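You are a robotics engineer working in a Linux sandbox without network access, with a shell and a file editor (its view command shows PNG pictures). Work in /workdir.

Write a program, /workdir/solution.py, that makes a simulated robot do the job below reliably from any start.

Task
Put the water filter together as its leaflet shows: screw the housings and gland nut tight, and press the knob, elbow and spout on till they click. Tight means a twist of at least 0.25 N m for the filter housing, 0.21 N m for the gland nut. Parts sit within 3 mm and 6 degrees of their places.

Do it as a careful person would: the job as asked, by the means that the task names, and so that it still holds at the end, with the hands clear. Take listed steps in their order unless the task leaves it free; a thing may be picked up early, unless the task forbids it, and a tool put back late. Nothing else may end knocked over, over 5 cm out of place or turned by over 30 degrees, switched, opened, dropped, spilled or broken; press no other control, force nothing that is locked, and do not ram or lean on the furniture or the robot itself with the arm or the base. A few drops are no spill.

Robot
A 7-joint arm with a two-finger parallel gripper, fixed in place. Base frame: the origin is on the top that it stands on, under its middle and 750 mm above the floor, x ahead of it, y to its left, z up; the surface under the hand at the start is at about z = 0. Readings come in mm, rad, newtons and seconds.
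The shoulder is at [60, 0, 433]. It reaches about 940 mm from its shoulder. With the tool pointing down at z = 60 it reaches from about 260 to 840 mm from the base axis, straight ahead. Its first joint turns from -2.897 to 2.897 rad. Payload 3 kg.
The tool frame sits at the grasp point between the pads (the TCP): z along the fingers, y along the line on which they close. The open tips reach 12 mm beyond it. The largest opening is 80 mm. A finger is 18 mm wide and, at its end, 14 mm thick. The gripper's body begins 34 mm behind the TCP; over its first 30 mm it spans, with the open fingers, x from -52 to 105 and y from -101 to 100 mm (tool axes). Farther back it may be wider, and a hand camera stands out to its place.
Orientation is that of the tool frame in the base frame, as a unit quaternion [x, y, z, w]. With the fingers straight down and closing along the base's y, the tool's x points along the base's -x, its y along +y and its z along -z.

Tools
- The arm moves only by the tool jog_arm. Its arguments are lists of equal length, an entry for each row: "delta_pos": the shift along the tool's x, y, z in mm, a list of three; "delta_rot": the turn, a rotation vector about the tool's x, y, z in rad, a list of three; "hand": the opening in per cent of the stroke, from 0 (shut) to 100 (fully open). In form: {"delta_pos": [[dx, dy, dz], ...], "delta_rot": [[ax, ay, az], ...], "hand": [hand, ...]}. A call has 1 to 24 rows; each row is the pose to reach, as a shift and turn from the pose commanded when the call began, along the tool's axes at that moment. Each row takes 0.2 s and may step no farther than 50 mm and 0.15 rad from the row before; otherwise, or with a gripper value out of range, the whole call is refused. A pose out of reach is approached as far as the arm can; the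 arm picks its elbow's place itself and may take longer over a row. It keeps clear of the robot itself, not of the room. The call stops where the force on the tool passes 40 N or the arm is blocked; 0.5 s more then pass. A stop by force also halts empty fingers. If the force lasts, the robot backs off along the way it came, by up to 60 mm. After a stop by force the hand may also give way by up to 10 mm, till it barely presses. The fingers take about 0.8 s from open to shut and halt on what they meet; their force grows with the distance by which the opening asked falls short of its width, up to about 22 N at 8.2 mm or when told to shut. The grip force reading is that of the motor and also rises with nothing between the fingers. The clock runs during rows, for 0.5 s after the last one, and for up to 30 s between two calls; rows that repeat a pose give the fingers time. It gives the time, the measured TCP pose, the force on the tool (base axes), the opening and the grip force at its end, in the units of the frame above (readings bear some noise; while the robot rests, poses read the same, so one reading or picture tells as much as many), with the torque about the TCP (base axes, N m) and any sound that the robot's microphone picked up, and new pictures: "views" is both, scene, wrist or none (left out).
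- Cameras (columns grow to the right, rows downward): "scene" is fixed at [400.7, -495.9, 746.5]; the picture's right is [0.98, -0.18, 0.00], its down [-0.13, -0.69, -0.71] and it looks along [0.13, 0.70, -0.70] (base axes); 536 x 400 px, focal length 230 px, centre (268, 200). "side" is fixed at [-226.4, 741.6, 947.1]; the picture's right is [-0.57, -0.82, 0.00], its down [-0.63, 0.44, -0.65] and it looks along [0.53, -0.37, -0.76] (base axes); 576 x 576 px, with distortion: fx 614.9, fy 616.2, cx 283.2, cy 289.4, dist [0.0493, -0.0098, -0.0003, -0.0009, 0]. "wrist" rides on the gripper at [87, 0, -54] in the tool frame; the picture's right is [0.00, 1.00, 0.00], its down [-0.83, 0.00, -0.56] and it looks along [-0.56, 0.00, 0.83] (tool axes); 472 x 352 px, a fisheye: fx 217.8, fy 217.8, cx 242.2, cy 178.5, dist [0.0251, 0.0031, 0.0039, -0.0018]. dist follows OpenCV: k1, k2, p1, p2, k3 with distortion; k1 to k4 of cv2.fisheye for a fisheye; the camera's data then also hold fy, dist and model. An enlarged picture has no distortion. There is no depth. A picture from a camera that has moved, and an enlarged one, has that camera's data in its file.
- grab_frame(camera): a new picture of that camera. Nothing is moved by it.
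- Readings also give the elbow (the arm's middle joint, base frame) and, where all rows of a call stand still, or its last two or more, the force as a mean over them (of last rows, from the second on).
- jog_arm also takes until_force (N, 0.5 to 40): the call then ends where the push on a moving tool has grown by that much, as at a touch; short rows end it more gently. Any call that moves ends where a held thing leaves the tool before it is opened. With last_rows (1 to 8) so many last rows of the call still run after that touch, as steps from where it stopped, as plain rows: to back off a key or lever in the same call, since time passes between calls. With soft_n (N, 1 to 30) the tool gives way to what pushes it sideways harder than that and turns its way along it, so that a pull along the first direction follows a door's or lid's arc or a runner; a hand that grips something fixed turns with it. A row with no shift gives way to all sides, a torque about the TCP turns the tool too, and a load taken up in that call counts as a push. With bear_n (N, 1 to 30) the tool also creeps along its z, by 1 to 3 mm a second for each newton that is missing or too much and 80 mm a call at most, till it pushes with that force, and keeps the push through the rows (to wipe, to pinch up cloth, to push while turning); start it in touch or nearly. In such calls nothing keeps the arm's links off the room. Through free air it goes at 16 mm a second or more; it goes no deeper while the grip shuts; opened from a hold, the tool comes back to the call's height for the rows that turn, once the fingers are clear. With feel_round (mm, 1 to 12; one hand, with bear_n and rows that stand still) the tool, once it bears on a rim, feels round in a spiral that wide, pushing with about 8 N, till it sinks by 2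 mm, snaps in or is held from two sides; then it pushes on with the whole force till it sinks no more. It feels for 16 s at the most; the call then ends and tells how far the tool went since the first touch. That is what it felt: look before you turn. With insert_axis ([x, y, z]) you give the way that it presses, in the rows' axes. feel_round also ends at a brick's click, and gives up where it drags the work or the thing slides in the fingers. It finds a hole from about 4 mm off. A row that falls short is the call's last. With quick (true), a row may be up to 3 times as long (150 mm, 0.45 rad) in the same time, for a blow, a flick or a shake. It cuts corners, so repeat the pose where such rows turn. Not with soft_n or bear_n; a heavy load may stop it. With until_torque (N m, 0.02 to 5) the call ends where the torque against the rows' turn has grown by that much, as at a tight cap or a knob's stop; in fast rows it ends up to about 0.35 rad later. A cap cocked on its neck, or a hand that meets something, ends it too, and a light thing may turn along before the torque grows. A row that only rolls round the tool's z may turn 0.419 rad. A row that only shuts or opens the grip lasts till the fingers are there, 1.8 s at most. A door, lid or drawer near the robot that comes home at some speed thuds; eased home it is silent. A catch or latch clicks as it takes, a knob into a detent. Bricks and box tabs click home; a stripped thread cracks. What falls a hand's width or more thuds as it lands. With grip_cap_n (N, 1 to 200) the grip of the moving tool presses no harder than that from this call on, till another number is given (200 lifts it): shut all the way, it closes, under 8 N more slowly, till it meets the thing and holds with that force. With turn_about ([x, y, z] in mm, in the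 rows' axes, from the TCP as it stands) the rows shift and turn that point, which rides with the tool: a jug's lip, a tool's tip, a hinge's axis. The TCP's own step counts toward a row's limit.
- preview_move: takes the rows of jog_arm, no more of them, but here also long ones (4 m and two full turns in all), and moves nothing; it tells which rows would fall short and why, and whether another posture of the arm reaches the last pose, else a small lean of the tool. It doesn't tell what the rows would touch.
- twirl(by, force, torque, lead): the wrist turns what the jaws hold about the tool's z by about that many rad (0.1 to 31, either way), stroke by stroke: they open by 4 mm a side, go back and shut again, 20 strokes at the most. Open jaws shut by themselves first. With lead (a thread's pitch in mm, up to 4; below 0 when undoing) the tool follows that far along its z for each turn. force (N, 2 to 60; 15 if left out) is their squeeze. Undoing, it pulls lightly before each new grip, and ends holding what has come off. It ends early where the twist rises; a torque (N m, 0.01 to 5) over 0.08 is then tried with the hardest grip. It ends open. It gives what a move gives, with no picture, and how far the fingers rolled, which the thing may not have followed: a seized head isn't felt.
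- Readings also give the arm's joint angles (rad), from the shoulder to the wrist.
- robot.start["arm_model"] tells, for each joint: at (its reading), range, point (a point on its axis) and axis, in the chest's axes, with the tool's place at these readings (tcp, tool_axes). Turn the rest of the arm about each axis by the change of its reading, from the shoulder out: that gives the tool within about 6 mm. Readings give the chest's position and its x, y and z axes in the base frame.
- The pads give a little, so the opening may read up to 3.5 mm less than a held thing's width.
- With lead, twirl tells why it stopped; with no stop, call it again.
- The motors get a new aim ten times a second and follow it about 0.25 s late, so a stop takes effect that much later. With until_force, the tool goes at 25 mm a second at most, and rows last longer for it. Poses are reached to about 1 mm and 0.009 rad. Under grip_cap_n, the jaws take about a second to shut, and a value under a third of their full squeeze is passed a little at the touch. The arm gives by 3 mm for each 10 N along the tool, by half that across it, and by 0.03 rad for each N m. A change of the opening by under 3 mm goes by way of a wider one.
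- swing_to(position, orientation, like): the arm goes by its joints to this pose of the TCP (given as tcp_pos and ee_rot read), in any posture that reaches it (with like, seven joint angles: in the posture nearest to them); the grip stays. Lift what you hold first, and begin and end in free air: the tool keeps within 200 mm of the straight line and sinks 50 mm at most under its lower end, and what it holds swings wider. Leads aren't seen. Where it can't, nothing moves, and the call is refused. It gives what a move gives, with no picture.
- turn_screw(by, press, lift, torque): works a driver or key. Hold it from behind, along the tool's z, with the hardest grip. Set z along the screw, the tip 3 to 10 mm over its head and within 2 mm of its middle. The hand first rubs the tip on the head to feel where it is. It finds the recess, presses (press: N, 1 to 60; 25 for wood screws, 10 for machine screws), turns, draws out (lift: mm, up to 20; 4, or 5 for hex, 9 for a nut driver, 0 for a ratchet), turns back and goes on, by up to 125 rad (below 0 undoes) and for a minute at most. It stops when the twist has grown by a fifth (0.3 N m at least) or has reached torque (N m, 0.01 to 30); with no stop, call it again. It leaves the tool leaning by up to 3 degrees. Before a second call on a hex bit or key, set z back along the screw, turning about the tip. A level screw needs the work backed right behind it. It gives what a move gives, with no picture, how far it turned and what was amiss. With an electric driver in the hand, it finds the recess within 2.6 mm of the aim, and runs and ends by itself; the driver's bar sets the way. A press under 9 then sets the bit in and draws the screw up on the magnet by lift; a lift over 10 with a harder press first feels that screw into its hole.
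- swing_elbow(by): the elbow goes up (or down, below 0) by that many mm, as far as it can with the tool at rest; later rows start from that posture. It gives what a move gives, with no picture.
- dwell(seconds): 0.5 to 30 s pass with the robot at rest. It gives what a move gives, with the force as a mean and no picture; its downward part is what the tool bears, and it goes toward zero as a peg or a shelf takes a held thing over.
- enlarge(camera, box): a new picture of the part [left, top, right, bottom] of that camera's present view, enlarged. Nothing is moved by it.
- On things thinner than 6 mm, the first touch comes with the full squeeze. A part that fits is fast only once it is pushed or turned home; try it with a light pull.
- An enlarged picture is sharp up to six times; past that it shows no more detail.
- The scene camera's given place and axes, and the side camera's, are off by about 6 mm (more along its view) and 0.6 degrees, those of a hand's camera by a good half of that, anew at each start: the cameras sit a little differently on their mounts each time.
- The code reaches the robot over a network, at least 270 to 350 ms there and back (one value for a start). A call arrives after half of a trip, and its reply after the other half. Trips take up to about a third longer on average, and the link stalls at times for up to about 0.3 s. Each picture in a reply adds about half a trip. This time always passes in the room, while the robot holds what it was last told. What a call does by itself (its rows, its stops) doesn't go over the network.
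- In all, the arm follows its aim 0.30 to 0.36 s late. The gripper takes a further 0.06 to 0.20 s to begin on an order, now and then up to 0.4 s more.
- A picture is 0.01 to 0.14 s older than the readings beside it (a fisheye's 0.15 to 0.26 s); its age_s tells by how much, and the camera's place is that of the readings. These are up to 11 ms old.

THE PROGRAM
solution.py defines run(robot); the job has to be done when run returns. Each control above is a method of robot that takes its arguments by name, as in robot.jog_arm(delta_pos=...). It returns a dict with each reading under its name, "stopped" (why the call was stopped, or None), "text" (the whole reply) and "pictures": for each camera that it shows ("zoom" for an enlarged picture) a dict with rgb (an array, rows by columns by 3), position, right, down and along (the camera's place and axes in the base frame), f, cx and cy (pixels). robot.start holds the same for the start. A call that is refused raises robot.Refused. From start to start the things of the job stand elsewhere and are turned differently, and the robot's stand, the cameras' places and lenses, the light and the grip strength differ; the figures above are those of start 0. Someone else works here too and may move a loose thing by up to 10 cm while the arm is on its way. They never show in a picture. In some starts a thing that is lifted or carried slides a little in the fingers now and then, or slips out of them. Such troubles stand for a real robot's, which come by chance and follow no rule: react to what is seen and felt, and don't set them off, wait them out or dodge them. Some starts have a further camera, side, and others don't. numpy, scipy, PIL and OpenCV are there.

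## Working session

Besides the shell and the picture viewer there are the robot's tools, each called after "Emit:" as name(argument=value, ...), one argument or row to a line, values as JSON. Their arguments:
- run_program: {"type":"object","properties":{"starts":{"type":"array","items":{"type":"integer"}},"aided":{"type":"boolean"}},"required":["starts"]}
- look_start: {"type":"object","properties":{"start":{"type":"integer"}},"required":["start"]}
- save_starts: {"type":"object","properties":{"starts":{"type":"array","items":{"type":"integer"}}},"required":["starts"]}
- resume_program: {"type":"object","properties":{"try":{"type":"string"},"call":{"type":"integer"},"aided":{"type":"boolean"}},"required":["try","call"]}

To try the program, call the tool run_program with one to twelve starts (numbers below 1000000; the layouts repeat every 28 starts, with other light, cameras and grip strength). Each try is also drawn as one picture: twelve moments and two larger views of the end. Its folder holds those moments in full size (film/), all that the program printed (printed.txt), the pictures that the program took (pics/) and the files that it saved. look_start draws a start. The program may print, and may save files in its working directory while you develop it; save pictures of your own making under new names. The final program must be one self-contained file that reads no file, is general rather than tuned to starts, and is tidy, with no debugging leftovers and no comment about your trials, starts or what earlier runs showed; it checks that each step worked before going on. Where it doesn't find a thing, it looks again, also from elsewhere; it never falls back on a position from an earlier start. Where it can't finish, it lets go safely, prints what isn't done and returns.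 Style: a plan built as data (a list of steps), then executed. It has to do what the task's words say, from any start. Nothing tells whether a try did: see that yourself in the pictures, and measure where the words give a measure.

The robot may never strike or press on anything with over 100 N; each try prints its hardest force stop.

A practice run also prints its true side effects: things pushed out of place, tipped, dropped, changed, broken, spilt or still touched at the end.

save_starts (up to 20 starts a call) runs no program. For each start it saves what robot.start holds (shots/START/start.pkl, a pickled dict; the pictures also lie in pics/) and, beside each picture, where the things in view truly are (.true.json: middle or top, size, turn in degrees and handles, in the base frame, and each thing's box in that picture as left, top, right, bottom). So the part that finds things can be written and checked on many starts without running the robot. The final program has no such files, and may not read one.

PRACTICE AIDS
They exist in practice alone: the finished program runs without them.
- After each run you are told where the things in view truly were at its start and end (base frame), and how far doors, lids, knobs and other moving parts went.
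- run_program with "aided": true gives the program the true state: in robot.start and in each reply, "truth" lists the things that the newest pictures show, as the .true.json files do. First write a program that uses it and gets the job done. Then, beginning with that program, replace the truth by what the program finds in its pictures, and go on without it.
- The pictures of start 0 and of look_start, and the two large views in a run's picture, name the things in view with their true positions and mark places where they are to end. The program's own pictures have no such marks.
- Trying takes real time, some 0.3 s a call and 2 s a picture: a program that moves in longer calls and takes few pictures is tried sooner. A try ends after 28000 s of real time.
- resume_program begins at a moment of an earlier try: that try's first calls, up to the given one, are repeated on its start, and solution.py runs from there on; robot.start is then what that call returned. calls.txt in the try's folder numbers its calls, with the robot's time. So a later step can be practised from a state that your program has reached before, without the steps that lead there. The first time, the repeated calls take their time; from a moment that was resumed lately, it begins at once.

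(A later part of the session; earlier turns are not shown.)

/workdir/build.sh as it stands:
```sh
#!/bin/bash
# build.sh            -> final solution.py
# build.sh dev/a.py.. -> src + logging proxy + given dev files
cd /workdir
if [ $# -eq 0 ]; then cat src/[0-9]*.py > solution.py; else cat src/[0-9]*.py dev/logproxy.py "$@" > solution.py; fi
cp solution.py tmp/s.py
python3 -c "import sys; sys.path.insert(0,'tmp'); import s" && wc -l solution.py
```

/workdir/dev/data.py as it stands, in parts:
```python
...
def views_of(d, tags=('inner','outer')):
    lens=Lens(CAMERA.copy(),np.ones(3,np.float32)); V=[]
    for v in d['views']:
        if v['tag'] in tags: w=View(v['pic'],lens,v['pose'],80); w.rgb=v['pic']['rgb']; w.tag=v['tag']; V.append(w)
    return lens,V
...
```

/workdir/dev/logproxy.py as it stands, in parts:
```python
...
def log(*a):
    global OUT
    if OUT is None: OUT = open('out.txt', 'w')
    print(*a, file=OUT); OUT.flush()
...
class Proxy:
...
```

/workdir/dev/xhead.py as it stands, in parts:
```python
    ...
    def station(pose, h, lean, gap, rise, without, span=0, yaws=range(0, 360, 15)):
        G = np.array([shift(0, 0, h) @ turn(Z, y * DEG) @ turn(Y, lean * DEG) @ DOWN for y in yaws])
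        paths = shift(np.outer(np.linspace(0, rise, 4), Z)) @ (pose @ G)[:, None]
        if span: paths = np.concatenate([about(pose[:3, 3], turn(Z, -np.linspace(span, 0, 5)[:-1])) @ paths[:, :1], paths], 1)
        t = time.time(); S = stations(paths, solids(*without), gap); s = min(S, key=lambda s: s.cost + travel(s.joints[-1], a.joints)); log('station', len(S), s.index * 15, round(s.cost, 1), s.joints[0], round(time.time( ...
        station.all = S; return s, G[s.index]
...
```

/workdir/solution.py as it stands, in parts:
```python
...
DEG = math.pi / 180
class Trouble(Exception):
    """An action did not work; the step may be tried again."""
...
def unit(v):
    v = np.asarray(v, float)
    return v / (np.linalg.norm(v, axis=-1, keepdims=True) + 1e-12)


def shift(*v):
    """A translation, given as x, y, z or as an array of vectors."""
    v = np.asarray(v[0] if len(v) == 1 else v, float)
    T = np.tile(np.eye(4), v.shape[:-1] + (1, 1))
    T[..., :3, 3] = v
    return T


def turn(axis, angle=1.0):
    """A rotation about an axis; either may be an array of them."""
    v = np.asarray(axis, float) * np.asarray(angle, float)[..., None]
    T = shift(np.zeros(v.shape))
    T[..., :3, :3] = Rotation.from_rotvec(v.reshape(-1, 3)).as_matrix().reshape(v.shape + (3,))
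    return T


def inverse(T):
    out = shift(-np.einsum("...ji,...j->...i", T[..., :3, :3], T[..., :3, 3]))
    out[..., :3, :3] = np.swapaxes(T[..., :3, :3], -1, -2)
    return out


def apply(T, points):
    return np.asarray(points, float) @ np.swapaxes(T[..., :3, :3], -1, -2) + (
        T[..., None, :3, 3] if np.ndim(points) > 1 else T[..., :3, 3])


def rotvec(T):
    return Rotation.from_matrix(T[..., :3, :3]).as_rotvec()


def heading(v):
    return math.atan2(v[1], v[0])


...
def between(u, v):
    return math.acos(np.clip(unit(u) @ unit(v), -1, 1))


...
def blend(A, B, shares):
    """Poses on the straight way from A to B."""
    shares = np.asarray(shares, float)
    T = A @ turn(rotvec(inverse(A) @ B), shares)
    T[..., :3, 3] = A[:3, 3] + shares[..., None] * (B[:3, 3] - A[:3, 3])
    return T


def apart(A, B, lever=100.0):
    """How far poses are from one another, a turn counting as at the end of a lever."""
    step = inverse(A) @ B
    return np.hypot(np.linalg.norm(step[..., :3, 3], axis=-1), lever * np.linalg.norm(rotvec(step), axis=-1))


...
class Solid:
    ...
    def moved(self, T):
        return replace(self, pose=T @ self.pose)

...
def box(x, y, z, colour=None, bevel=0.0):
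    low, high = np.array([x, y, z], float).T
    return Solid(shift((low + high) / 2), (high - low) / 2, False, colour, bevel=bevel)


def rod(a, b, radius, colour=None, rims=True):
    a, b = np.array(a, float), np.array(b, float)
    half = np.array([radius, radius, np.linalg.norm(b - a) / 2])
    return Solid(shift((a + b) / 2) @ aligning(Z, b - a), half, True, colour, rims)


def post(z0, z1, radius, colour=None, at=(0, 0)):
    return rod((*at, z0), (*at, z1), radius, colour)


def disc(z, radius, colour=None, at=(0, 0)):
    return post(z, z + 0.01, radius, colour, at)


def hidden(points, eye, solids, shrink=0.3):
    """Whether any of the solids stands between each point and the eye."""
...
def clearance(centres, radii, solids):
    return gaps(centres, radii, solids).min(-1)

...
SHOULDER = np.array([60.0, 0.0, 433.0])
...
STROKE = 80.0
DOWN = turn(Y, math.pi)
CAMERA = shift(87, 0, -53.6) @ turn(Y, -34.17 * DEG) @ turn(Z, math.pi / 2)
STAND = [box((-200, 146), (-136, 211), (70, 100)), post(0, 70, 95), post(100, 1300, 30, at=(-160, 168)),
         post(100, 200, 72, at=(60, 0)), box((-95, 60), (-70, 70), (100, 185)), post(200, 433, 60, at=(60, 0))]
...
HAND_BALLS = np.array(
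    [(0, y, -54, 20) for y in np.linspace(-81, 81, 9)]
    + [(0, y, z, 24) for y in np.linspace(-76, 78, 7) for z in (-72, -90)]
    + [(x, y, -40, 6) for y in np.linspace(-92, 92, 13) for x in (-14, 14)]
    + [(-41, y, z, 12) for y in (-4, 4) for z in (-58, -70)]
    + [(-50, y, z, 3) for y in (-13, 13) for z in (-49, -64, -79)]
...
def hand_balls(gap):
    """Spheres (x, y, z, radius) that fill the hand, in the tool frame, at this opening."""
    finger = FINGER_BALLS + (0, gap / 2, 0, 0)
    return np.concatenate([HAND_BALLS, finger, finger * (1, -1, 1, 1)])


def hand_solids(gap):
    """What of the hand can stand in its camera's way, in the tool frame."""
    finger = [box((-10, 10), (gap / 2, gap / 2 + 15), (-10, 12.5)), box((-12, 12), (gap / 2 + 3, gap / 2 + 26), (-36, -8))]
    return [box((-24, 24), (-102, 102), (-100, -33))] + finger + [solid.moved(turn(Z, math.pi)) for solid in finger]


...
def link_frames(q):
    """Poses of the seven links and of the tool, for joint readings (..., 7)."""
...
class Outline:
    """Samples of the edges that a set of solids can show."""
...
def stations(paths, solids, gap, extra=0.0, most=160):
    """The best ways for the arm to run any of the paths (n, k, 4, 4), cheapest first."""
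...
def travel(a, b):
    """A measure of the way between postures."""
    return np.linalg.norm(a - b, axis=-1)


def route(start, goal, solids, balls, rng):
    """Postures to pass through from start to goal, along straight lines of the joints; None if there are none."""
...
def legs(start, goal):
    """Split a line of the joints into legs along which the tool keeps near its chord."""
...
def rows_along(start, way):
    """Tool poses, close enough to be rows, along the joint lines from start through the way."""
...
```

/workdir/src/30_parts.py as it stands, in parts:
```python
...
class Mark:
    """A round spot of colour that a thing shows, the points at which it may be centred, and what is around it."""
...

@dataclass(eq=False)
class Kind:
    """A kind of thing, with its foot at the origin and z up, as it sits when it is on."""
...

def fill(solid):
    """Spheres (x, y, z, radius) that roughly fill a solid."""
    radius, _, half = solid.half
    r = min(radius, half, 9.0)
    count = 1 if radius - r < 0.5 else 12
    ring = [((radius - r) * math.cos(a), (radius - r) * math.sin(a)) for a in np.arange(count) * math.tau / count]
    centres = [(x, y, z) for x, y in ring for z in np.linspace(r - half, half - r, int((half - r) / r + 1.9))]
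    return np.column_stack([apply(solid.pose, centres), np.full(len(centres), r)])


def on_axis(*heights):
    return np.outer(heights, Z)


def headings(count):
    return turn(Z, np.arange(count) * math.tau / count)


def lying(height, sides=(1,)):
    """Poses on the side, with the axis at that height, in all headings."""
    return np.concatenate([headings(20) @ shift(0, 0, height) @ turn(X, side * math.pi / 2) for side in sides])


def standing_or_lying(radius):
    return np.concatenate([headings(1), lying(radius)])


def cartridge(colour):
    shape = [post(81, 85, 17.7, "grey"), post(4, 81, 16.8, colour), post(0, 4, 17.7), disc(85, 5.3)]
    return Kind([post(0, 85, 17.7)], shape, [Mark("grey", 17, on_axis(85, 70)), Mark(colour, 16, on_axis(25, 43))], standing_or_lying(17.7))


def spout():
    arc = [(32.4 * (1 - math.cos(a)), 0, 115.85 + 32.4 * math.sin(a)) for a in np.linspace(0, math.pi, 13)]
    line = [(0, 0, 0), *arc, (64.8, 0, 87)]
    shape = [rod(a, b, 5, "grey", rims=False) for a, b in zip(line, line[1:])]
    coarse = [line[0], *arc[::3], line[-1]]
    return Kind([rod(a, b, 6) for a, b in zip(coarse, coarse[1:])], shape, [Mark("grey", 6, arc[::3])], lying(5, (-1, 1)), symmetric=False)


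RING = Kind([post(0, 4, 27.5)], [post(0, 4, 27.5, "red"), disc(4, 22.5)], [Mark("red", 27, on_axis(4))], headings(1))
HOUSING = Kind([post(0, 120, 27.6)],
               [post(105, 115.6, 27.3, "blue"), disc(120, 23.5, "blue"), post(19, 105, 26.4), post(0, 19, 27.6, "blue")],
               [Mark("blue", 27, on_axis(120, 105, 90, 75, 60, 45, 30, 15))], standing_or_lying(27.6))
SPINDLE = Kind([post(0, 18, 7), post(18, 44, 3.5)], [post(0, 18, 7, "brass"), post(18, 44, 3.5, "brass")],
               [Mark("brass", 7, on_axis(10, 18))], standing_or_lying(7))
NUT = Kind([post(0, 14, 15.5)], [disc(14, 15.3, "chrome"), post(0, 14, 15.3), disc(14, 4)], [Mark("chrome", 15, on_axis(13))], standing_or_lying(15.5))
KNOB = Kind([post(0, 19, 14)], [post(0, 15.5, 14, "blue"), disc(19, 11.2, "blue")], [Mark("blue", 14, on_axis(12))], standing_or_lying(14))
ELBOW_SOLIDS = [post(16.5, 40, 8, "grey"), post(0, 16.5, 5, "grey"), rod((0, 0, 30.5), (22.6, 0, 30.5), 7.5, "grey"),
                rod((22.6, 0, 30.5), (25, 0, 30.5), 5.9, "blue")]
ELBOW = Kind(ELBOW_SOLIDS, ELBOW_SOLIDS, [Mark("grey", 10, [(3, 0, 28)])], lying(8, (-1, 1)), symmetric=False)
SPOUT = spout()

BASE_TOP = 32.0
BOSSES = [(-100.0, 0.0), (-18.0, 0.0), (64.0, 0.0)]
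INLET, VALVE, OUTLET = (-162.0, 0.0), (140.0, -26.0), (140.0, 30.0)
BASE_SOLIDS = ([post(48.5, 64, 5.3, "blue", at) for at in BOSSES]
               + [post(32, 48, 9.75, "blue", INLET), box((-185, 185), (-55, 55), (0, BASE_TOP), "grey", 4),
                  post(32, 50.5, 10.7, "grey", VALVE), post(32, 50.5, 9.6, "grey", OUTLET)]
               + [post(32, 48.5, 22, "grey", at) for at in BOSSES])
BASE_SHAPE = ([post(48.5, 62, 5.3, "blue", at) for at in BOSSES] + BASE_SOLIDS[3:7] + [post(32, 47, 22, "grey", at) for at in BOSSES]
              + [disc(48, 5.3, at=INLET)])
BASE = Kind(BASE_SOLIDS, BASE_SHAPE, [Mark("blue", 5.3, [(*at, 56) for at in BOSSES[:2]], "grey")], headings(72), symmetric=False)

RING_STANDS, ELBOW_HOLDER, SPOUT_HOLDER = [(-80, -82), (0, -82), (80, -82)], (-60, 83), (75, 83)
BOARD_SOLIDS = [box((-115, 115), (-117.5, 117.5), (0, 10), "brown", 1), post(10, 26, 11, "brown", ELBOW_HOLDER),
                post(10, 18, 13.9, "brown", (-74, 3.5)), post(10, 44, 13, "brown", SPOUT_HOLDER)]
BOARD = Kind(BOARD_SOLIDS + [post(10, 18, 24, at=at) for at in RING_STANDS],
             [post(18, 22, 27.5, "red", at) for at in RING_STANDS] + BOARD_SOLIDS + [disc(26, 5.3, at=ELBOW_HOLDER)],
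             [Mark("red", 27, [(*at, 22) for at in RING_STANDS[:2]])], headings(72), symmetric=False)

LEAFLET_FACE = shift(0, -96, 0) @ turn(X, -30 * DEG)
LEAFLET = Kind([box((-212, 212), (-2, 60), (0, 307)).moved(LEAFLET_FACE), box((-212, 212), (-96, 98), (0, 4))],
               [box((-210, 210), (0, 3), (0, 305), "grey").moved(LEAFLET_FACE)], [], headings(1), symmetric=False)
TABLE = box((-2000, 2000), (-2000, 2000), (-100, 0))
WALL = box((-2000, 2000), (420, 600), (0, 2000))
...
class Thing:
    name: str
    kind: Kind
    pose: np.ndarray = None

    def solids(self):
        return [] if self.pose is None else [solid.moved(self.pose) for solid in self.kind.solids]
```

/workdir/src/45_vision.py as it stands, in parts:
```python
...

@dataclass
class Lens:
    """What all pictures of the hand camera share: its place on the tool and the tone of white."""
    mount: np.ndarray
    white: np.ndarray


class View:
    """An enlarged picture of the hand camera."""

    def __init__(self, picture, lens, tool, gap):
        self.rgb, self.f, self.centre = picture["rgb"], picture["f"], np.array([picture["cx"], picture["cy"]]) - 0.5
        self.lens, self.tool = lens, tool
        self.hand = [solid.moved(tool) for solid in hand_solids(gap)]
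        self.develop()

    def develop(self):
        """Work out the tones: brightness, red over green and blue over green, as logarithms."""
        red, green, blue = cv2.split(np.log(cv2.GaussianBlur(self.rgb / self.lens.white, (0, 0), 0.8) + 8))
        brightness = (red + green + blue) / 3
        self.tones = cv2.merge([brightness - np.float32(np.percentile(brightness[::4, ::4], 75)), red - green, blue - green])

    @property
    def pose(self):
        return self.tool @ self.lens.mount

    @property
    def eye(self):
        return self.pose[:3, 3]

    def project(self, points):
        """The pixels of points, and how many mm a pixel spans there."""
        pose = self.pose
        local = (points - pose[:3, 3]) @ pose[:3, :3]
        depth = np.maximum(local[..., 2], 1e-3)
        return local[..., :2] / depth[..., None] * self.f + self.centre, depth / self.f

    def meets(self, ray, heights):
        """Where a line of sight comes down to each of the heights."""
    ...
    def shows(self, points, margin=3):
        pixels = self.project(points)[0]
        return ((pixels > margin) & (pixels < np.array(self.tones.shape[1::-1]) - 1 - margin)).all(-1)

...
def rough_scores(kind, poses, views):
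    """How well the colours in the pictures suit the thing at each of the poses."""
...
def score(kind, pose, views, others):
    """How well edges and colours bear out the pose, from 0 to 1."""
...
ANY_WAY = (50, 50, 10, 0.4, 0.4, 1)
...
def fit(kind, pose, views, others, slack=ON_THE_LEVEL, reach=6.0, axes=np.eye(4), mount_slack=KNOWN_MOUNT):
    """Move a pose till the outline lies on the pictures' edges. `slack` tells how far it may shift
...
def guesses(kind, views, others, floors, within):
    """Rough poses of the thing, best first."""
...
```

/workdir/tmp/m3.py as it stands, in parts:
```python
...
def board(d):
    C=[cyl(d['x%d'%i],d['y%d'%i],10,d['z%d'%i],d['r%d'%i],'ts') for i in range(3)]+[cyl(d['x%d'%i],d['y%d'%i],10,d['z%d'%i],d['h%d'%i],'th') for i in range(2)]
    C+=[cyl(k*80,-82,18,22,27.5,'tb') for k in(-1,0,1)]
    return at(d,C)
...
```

```bash
cd /workdir && python3 - <<'EOF'
p='src/30_parts.py'; s=open(p).read()
i=s.index('@dataclass(eq=False)\nclass Kind:'); j=s.index('def fill(')
s=s[:i]+'''@dataclass
class Hold:
    """A way to hold a part: the tool's pose in the part's frame, the width held, and how awkward it is."""
    tool: np.ndarray
    width: float
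    cost: float


@dataclass(eq=False)
class Kind:
    """A kind of thing, with its foot at the origin and z up, as it sits when it is on."""
    solids: list          # the room that it takes up
    shape: list           # its edges and colours
    marks: list
    rests: np.ndarray     # how it can rest on a level surface
    holds: list = ()
    symmetric: bool = True

    def __post_init__(self):
        self.outline = Outline(self.shape)
        self.balls = np.concatenate([fill(solid) for solid in self.solids])
        self.middle = (self.balls[:, :3].min(0) + self.balls[:, :3].max(0)) / 2
        self.spins = headings(36 if self.symmetric else 1)
        self.holds = sorted((hold for hold in self.holds if self.clears_palm(hold)), key=lambda hold: hold.cost)

    def clears_palm(self, hold):
        return clearance(apply(hold.tool[None], HAND_BALLS[:, :3]), HAND_BALLS[:, 3], self.solids)[0] > 1


def holds(width, height, leans, cost=0.0, out=0.0, yaws=(0,), at=0.0):
    """Holds that close square to the part's axis and lean to either side of it (degrees).
    The TCP is `out` from the axis on the side of the lean, so that the tips clear the table under a lying part."""
    return [Hold(shift(at, 0, height) @ turn(Z, yaw * DEG) @ shift(side * out, 0, 0) @ turn(Y, side * lean * DEG) @ DOWN,
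                 width, cost + lean / 10)
            for lean in leans for side in ((1, -1) if lean else (1,)) for yaw in yaws]


'''+s[j:]
i=s.index('def cartridge('); j=s.index('BASE_TOP =')
s=s[:i]+'''def cartridge(colour):
    return Kind([post(0, 85, 17.7)],
                [post(81, 85, 17.7, "grey"), post(4, 81, 16.8, colour), post(0, 4, 17.7), disc(85, 5.3)],
                [Mark("grey", 17, on_axis(85, 70)), Mark(colour, 16, on_axis(25, 43))], standing_or_lying(17.7),
                holds(33.6, 68, (0, 15, 30)) + holds(33.6, 68, (45, 60), 4))


def spout():
    arc = [(32.4 * (1 - math.cos(a)), 0, 115.85 + 32.4 * math.sin(a)) for a in np.linspace(0, math.pi, 13)]
    line = [(0, 0, 0), *arc, (64.8, 0, 87)]
    coarse = [line[0], *arc[::3], line[-1]]
    return Kind([rod(a, b, 5.5) for a, b in zip(coarse, coarse[1:])],
                [rod(a, b, 5, "chrome", rims=False) for a, b in zip(line, line[1:])],
                [Mark("chrome", 6, arc[::3])], lying(5, (-1, 1)),
                holds(10, 125, (0, 15, 30), yaws=(0, 180), at=1.5) + holds(10, 75, (50, 65), 6, 10.3, (90, 270)), symmetric=False)


def elbow():
    solids = [post(16.5, 40, 8, "grey"), post(0, 16.5, 5, "grey"), rod((0, 0, 30.5), (22.6, 0, 30.5), 7.5, "grey"),
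              rod((22.6, 0, 30.5), (25, 0, 30.5), 5.9, "blue")]
    return Kind(solids, solids, [Mark("grey", 10, [(3, 0, 28)])], lying(8, (-1, 1)),
                holds(16, 33, (0, 15, 25, 35), yaws=(0, 180), at=2) + holds(33, 32.3, (35, 45, 55), 4, 7.5, (90, 270), 8.5),
                symmetric=False)


RING = Kind([post(0, 4, 27.5)], [post(0, 4, 27.5, "red"), disc(4, 22.5)], [Mark("red", 27, on_axis(4))], headings(1),
            holds(55, 10.7, (0,)) + holds(55, 11.3, (15,), 1) + holds(55, 12.5, (30,), 1) + holds(55, 12.6, (0,), 5))
HOUSING = Kind([post(0, 116, 27.6), post(116, 120, 24)],
               [post(105, 115.6, 27.3, "blue"), disc(120, 23.5, "blue"), post(19, 105, 26.4), post(0, 19, 27.6, "blue")],
               [Mark("blue", 27, on_axis(120, 105, 90, 75, 60, 45, 30, 15))], standing_or_lying(27.6),
               holds(54.6, 104, (0, 15)) + holds(54.6, 106, (30, 45, 60), 4, 3))
SPINDLE = Kind([post(0, 18, 7), post(18, 44, 3.5)], [post(0, 18, 7, "brass"), post(18, 44, 3.5, "brass")],
               [Mark("brass", 7, on_axis(10, 18))], standing_or_lying(7),
               holds(7, 37, (0, 16, 30)) + holds(7, 38, (45, 60), 4, 8.5))
NUT = Kind([post(0, 14, 15.5)], [disc(14, 15.3, "chrome"), post(0, 14, 15.3), disc(14, 4)],
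           [Mark("chrome", 15, on_axis(13))], standing_or_lying(15.5),
           holds(30.6, 15, (0, 12, 20, 30)) + holds(30.6, 15, (42,), 2) + holds(30.6, 10, (50,), 6))
KNOB = Kind([post(0, 19, 14)], [post(0, 15.5, 14, "blue"), disc(19, 11.2, "blue")],
            [Mark("blue", 14, on_axis(12))], standing_or_lying(14),
            holds(28, 15.5, (0, 16, 30)) + holds(28, 12, (45, 60), 4, 1.5))
ELBOW, SPOUT = elbow(), spout()

'''+s[j:]
i=s.index('RING_STANDS, '); j=s.index('LEAFLET_FACE =')
s=s[:i]+'''RING_STANDS, ELBOW_HOLDER, SPOUT_HOLDER = [(-80, -82), (0, -82), (80, -82)], (-60, 83), (75, 83)
BOARD_SOLIDS = [box((-115, 115), (-117.5, 117.5), (0, 10), "brown", 1), post(10, 26, 11, "brown", ELBOW_HOLDER),
                post(10, 18, 13.9, "brown", (-74, 3.5)), post(10, 44, 13, "brown", SPOUT_HOLDER)]
BOARD = Kind(BOARD_SOLIDS + [post(10, 18, 27, at=at) for at in RING_STANDS],
             BOARD_SOLIDS + [post(18, 22, 27.5, "red", at) for at in RING_STANDS] + [disc(26, 5.3, at=ELBOW_HOLDER)],
             [Mark("red", 27, [(*at, 22) for at in RING_STANDS[:2]])], headings(72), symmetric=False)
HOLDERS = {RING: [shift(*at, 18) for at in RING_STANDS], SPOUT: [shift(*SPOUT_HOLDER, 10) @ turn(Z, math.pi)]}

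'''+s[j:]
s=s.replace('''    pose: np.ndarray = None

    def solids''','''    pose: np.ndarray = None
    score: float = 0.0    # how well the last pictures bore the pose out

    @property
    def middle(self):
        return apply(self.pose, self.kind.middle)

    def solids''')
open(p,'w').write(s)

p='src/45_vision.py'; s=open(p).read()
s=s.replace('''    def __init__(self, picture, lens, tool, gap):''','''    def __init__(self, picture, lens, gap):''')
s=s.replace('''        self.lens, self.tool = lens, tool
        self.hand = [solid.moved(tool) for solid in hand_solids(gap)]
''','''        given = shift(picture["position"])
        given[:3, :3] = Rotation.from_matrix(np.transpose([picture["right"], picture["down"], picture["along"]])).as_matrix()
        self.lens, self.tool = lens, given @ inverse(CAMERA)
        self.hand = [solid.moved(self.tool) for solid in hand_solids(gap)]
''')
open(p,'w').write(s)
s=open('dev/data.py').read()
s=s.replace("w=View(v['pic'],lens,v['pose'],80); w.rgb=v['pic']['rgb'];","w=View(v['pic'],lens,80);")
open('dev/data.py','w').write(s)
EOF
cat > src/40_arm.py <<'EOF'


# ---------------------------------------------------------------- driving the arm

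class Arm:
    """The robot's controls in terms of poses. `pose` is the measured one, `aim` the commanded one."""

    def __init__(self, robot):
        self.robot, self.opening, self.sounds = robot, STROKE, []
        self.read(robot.start)

    def listen(self, reply):
        self.sounds += [line for line in reply.get("text", "").splitlines() if line.startswith("heard")]

    def read(self, reply):
        self.listen(reply)
        self.pose = shift(reply["tcp_pos"])
        self.pose[:3, :3] = Rotation.from_quat(reply["ee_rot"]).as_matrix()
        self.aim = self.pose
        self.joints = np.array(reply["joint angles"], float)
        self.force, self.moment = np.array(reply["wrist_force"], float), np.array(reply["moment"], float)
        self.gap, self.stopped, self.text = reply["finger_gap"], reply.get("stopped") or "", reply.get("text", "")

    def jog(self, poses, openings=None, **options):
        """Pass through the poses, a row for each; tells whether all of them were run."""
        openings = np.minimum(openings or [self.opening] * len(poses), STROKE)
        for first in range(0, len(poses), 24):
            origin, hands = self.aim, openings[first:first + 24]
            rows = inverse(origin) @ np.array(poses[first:first + 24])
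            shifts, turns = rows[:, :3, 3].round(1), rotvec(rows).round(3)
            batch = origin @ shift(shifts) @ turn(turns)
            self.read(self.robot.jog_arm(delta_pos=shifts.tolist(), delta_rot=turns.tolist(),
                                         hand=(100 * hands / STROKE).tolist(), **options))
            self.opening = float(hands[-1])
            if self.stopped or "out of reach" in self.text:
                if "row's line" in self.text:
                    way = np.concatenate([blend(a, b, np.linspace(0, 1, 60)) for a, b in zip([origin, *batch], batch)])
                    self.aim = way[np.argmin(apart(way, self.pose))]
                return False
            if "bear_n" not in options:
                self.aim = batch[-1]
        return True

    def line(self, target, pace=25.0, rest=0, **options):
        """Go straight to a pose at `pace` mm a row, and rest there for some rows."""
        return self.jog(stride(self.aim, target, pace) + [target] * rest, **options)

    def fingers(self, opening):
        self.jog([self.aim], [opening])

    def swing(self, joints):
        """Go to a posture along a straight line of the joints; tells whether it got there."""
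        tool = link_frames(joints)[7]
        try:
            self.read(self.robot.swing_to(position=tool[:3, 3].tolist(), like=joints.tolist(),
                                          orientation=Rotation.from_matrix(tool[:3, :3]).as_quat().tolist()))
        except self.robot.Refused:
            return self.jog(stride(self.aim, self.pose) + list(rows_along(self.joints, [joints])))
        if not self.stopped:
            self.aim = tool
        return not self.stopped


def stride(start, goal, pace=25.0):
    """Rows on the straight way between two poses."""
    step = inverse(start) @ goal
    count = math.ceil(max(np.linalg.norm(step[:3, 3]) / pace, np.linalg.norm(rotvec(step)) / 0.12, 1))
    return list(blend(start, goal, np.arange(1, count + 1) / count))
EOF
cat > src/47_room.py <<'EOF'


# ---------------------------------------------------------------- what is where

REACH = 900.0
LIKELY, SURE = 0.42, 0.55


class Room:
    """The things of the job, each with the pose at which it was last seen."""

    def __init__(self, parts):
        self.base, self.board, self.leaflet = Thing("filter base", BASE), Thing("board", BOARD), Thing("leaflet", LEAFLET)
        self.parts = parts
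        self.things = [self.base, self.board, self.leaflet] + parts
        self.decoys = []      # (kind, place) of what looked like a part from afar but was none

    def solids(self, *without):
        return [solid for thing in self.things if thing not in without for solid in thing.solids()]

    def in_sight(self, *without):
        """The solids that can hide something."""
        return STAND + self.solids(*without)

    def obstacles(self, *without):
        return [TABLE, WALL.moved(self.base.pose)] + self.solids(*without)

    def floors(self, thing):
        """The solids that the thing may rest on."""
        return [TABLE] + (self.base.solids() + self.board.solids() if thing in self.parts else [])

    def in_reach(self, point):
        behind = self.base.pose is not None and WALL.moved(self.base.pose).distance(point) < 20
        return np.linalg.norm((point - SHOULDER)[:2]) < REACH and not behind

    def settle(self, thing, pose, views):
        """The best fit near a pose, as (score, pose); a part may also be tilted or on another level."""
        others = self.in_sight(thing)
        fits = [fit(thing.kind, pose, views, others)]
        if thing in self.parts:
            fits.append(fit(thing.kind, fit(thing.kind, fits[0], views, others, ANY_WAY), views, others, ANY_WAY, 3))
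        scores = [score(thing.kind, pose, views, others) - 0.04 * k for k, pose in enumerate(fits)]
        return max(scores), fits[np.argmax(scores)]

    def free(self, thing, pose):
        """Whether the place is neither another part's nor a decoy's."""
        middle = apply(pose, thing.kind.middle)
        rivals = [solid for other in self.parts if other is not thing for solid in other.solids()]
        return thing not in self.parts or (all(solid.distance(middle) > 0 for solid in rivals) and all(
            np.linalg.norm(middle - place) > 25 for kind, place in self.decoys if kind is thing.kind))

    def search(self, thing, views, within=None):
        """Put the thing at its most likely place in the pictures; tells whether there is one."""
        poses = [] if self.board.pose is None else [self.board.pose @ pose for pose in HOLDERS.get(thing.kind, [])]
        poses += guesses(thing.kind, views, self.in_sight(thing), self.floors(thing), within or self.in_reach)
        fits = [self.settle(thing, pose, views) for pose in [pose for pose in poses if self.free(thing, pose)][:8]]
        thing.score, thing.pose = max((pair for pair in fits if pair[0] > LIKELY and self.free(thing, pair[1])),
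                                      key=lambda pair: pair[0], default=(0, None))
        return thing.pose is not None

    def search_leaflet(self, views):
        places = shift([(u, v, 0) for u in range(-240, 241, 15) for v in range(200, 370, 12)])
        poses = (self.base.pose @ places[:, None] @ turn(Z, np.arange(-16, 17, 4) * DEG)).reshape(-1, 4, 4)
        views = [view for view in views if view.shows(apply(self.base.pose, (0, 220, 60)), -60)] or views
        scores = np.concatenate([rough_scores(LEAFLET, some, views) for some in np.array_split(poses, 24)])
        self.leaflet.pose = fit(LEAFLET, fit(LEAFLET, poses[scores.argmax()], views, STAND, reach=14), views, STAND)

    def white(self, views):
        """The colour of the base's top."""
        points = apply(self.base.pose, [(u, v, BASE_TOP) for u in range(-170, 171, 20) for v in (-42, 42)])
        tones = [view.read(points[None])[0, view.shows(points) & ~hidden(points, view.eye, STAND + view.hand)] for view in views]
        _, red, blue = np.median(np.concatenate(tones), axis=0)
        return views[0].lens.white * np.exp(np.float32((red, 0, blue)) * 1.05)
EOF
cat > src/60_scout.py <<'EOF'


# ---------------------------------------------------------------- getting about and looking

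LOOKOUTS = [(-0.55, 0, 2.62, 0, 0.72, -math.pi), (-0.45, 0, 2.62, 0, 0.8, -math.pi)]   # joints 2 to 7
BEARINGS = (-134 * DEG, 100 * DEG)
CLUTTER = box((-2000, 2000), (-2000, 2000), (0, 140))      # where things not yet found may stand
MOUNT_SLACK = (4, 4, 8, 0.008, 0.008, 0.008)


class Scout:
    """Moves the empty hand about and keeps the room's model true to the pictures."""

    def __init__(self, arm, room):
        self.arm, self.room = arm, room
        self.lens = Lens(CAMERA.copy(), np.ones(3, np.float32))
        self.fisheye = arm.robot.start["pictures"]["wrist"]
        self.rng = np.random.default_rng(0)

    def shoot(self, offset, half):
        """An enlarged picture of a square of the hand camera's view, `offset` pixels off its axis."""
        size = np.array(self.fisheye["rgb"].shape[1::-1])
        u, v = np.clip(np.add(offset, (self.fisheye["cx"], self.fisheye["cy"])), half, size - half)
        reply = self.arm.robot.enlarge(camera="wrist", box=[round(a) for a in (u - half, v - half, u + half, v + half)])
        self.arm.listen(reply)
        return View(reply["pictures"]["zoom"], self.lens, self.arm.gap)

    def look(self, point, radius):
        """An enlarged picture of what is within `radius` of a point."""
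        local, f = apply(inverse(self.arm.pose @ self.lens.mount), point), self.fisheye["f"]
        half = np.clip(f * math.atan2(radius, np.linalg.norm(local)), 40, 100)
        return self.shoot(f * between(local, Z) * unit(local[:2]), int(half))

    def swing(self, way):
        for joints in way:
            for leg in legs(self.arm.joints, joints):
                if not self.arm.swing(leg):
                    raise Trouble("the arm was stopped on its way")

    def go(self, joints, extra=()):
        """Take the empty hand to a posture, round the things in the room."""
        way = route(self.arm.joints, joints, self.room.obstacles() + list(extra), hand_balls(self.arm.opening), self.rng)
        if way is None:
            raise Trouble("there is no clear way for the arm")
        self.swing(way)

    def visit(self, point, distance, spins=np.arange(8) * 45):
        """Aim the camera at a point from above, with the hand over anything that may stand around."""
        tilts = turn(headings(8)[:, :3, 0], np.array([[12], [30]]) * DEG).reshape(-1, 1, 4, 4)
        poses = shift(point) @ tilts @ turn(Z, np.array(spins) * DEG) @ shift(0, 0, distance) @ DOWN @ inverse(CAMERA)
        found = stations(poses.reshape(-1, 1, 4, 4), self.room.obstacles() + [CLUTTER], self.arm.opening)
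        if found:
            self.go(min(found, key=lambda station: station.cost + travel(station.joints[0], self.arm.joints)).joints[0])
            self.arm.jog([self.arm.aim])
        return bool(found)

    def survey(self, number):
        """Pictures of everything in reach, taken on a sweep of the first joint."""
        bearings = np.linspace(*BEARINGS, 10 + number % 2)[::1 if self.arm.joints[0] < np.mean(BEARINGS) else -1]
        postures = [np.array([bearing, *LOOKOUTS[number % 2]]) for bearing in bearings]
        raised = np.array([np.clip(self.arm.joints[0], *BEARINGS), *postures[0][1:]])
        if self.room.base.pose is None:
            self.arm.line(shift(0, 0, max(460 - self.arm.pose[2, 3], 0)) @ self.arm.pose, 45)
            self.swing([raised])
        else:
            self.go(raised)
        views = []
        for joints in postures:
            self.swing([joints])
            views += [self.shoot((0, -78), 100), self.shoot((0, 8), 84)]
        return views

    def calibrate(self, views):
        """Learn the camera's white and its true place on the hand from the base, seen from several sides."""
        room, base = self.room, self.room.base
        self.lens.white = room.white(views)
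        for view in views:
            view.develop()
        room.search_leaflet(views)
        close, start = [], heading(self.arm.pose[:3, 1]) / DEG
        for spin_by, along, distance in ((0, -110, 250), (90, 110, 330), (180, -110, 330), (270, 110, 250)):
            point = apply(base.pose, (along, 0, BASE_TOP))
            if self.visit(point, distance, start + spin_by + np.array([-25, 0, 25])):
                close.append(self.look(point, 115))
        for reach, some in ((12, close), (6, close), (4, close + views)):
            base.pose = fit(BASE, base.pose, some or views, STAND, reach=reach, mount_slack=MOUNT_SLACK)
        base.score = score(BASE, base.pose, close or views, STAND)

    def take_stock(self):
        """Find the base, then the board and the parts."""
        room = self.room
        for number in range(3):
            views = self.survey(number)
            if room.base.score < SURE and room.search(room.base, views):
                self.calibrate(views)
            if room.base.score < SURE:
                room.base.pose, self.lens.mount = None, CAMERA.copy()
                continue
            if all([room.search(thing, views) for thing in [room.board] + room.parts if thing.pose is None]):
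                return
        if room.base.pose is None:
            raise Trouble("the filter base is nowhere to be seen")
EOF
cat > dev/d1.py <<'EOF'

def run(robot):
    r = Proxy(robot); arm = Arm(r)
    parts = [Thing('ring', RING) for _ in range(3)] + [Thing('housing', HOUSING) for _ in range(3)] + [Thing(c, cartridge(k)) for c, k in (('orange', 'orange'), ('black', 'black'), ('white', 'pale'))] + [Thing(n, k) for n, k in (('spout', SPOUT), ('knob', KNOB), ('spindle', SPINDLE), ('elbow', ELBOW), ('nut', NUT))]
    room = Room(parts); sc = Scout(arm, room); pics = []
    shoot = sc.shoot
    def shoot2(o, h):
        v = shoot(o, h); pics.append(dict(rgb=v.rgb, f=v.f, centre=v.centre, tool=v.tool, pose=arm.pose, gap=arm.gap)); return v
    sc.shoot = shoot2
    try: sc.take_stock()
    except Exception: log(traceback.format_exc())
    m = inverse(CAMERA) @ sc.lens.mount
    line = f'RESULT pics {len(pics)} base {room.base.pose[:2, 3]} {heading(room.base.pose[:3, 0]) / DEG:.1f} s{room.base.score:.2f} mount {m[:3, 3]} {rotvec(m) * 1000} board {room.board.score:.2f} | '
    for th in parts:
        if th.pose is None: line += th.name + ' NONE '; continue
        c = apply(th.pose, {'elbow': (8.5, 0, 20), 'spout': (32.4, 0, 76)}.get(th.name, th.kind.middle))
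        e = min(np.linalg.norm(c - t['centre']) for t in r.truth if th.name in t['name']); line += f'{th.name[:3]} {th.score:.2f}/{e:.0f}' + ('! ' if e > 4 else ' ')
    log(line.replace('0.', '.'), f'cpu {time.process_time():.0f}')
    pickle.dump(dict(pics=pics, truth=r.truth, lens=(sc.lens.mount, sc.lens.white), joints=arm.joints, things=[(t.name, t.pose, t.score) for t in room.things]), open('room.pkl', 'wb'))
EOF
./build.sh dev/d1.py && python3 -c "
import sys; sys.path.insert(0,'tmp'); from s import *
for k in (RING,HOUSING,SPINDLE,NUT,KNOB,ELBOW,SPOUT,cartridge('black')): print(len(k.holds),[round(h.cost,1) for h in k.holds])"; head -5 solution.py
```

```text
1176 solution.py
6 [0.0, 2.5, 2.5, 4.0, 4.0, 5.0]
9 [0.0, 1.5, 1.5, 7.0, 7.0, 8.5, 8.5, 10.0, 10.0]
9 [0.0, 1.6, 1.6, 3.0, 3.0, 8.5, 8.5, 10.0, 10.0]
11 [0.0, 1.2, 1.2, 2.0, 2.0, 3.0, 3.0, 6.2, 6.2, 11.0, 11.0]
9 [0.0, 1.6, 1.6, 3.0, 3.0, 8.5, 8.5, 10.0, 10.0]
26 [0.0, 0.0, 1.5, 1.5, 1.5, 1.5, 2.5, 2.5, 2.5, 2.5, 3.5, 3.5, 3.5, 3.5, 7.5, 7.5, 7.5, 7.5, 8.5, 8.5, 8.5, 8.5, 9.5, 9.5, 9.5, 9.5]
16 [0.0, 0.0, 1.5, 1.5, 1.5, 1.5, 3.0, 3.0, 11.0, 11.0, 11.0, 11.0, 12.5, 12.5, 12.5, 12.5]
9 [0.0, 1.5, 1.5, 3.0, 3.0, 8.5, 8.5, 10.0, 10.0]
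"""Assemble the water filter as its leaflet shows.

Lengths are in mm and angles in rad. Poses are 4x4 matrices in the robot's base frame.
The hand camera finds the filter base, is calibrated on it, and then finds every part by
fitting the part's outline to the picture. Grips and arm postures are chosen against a
```

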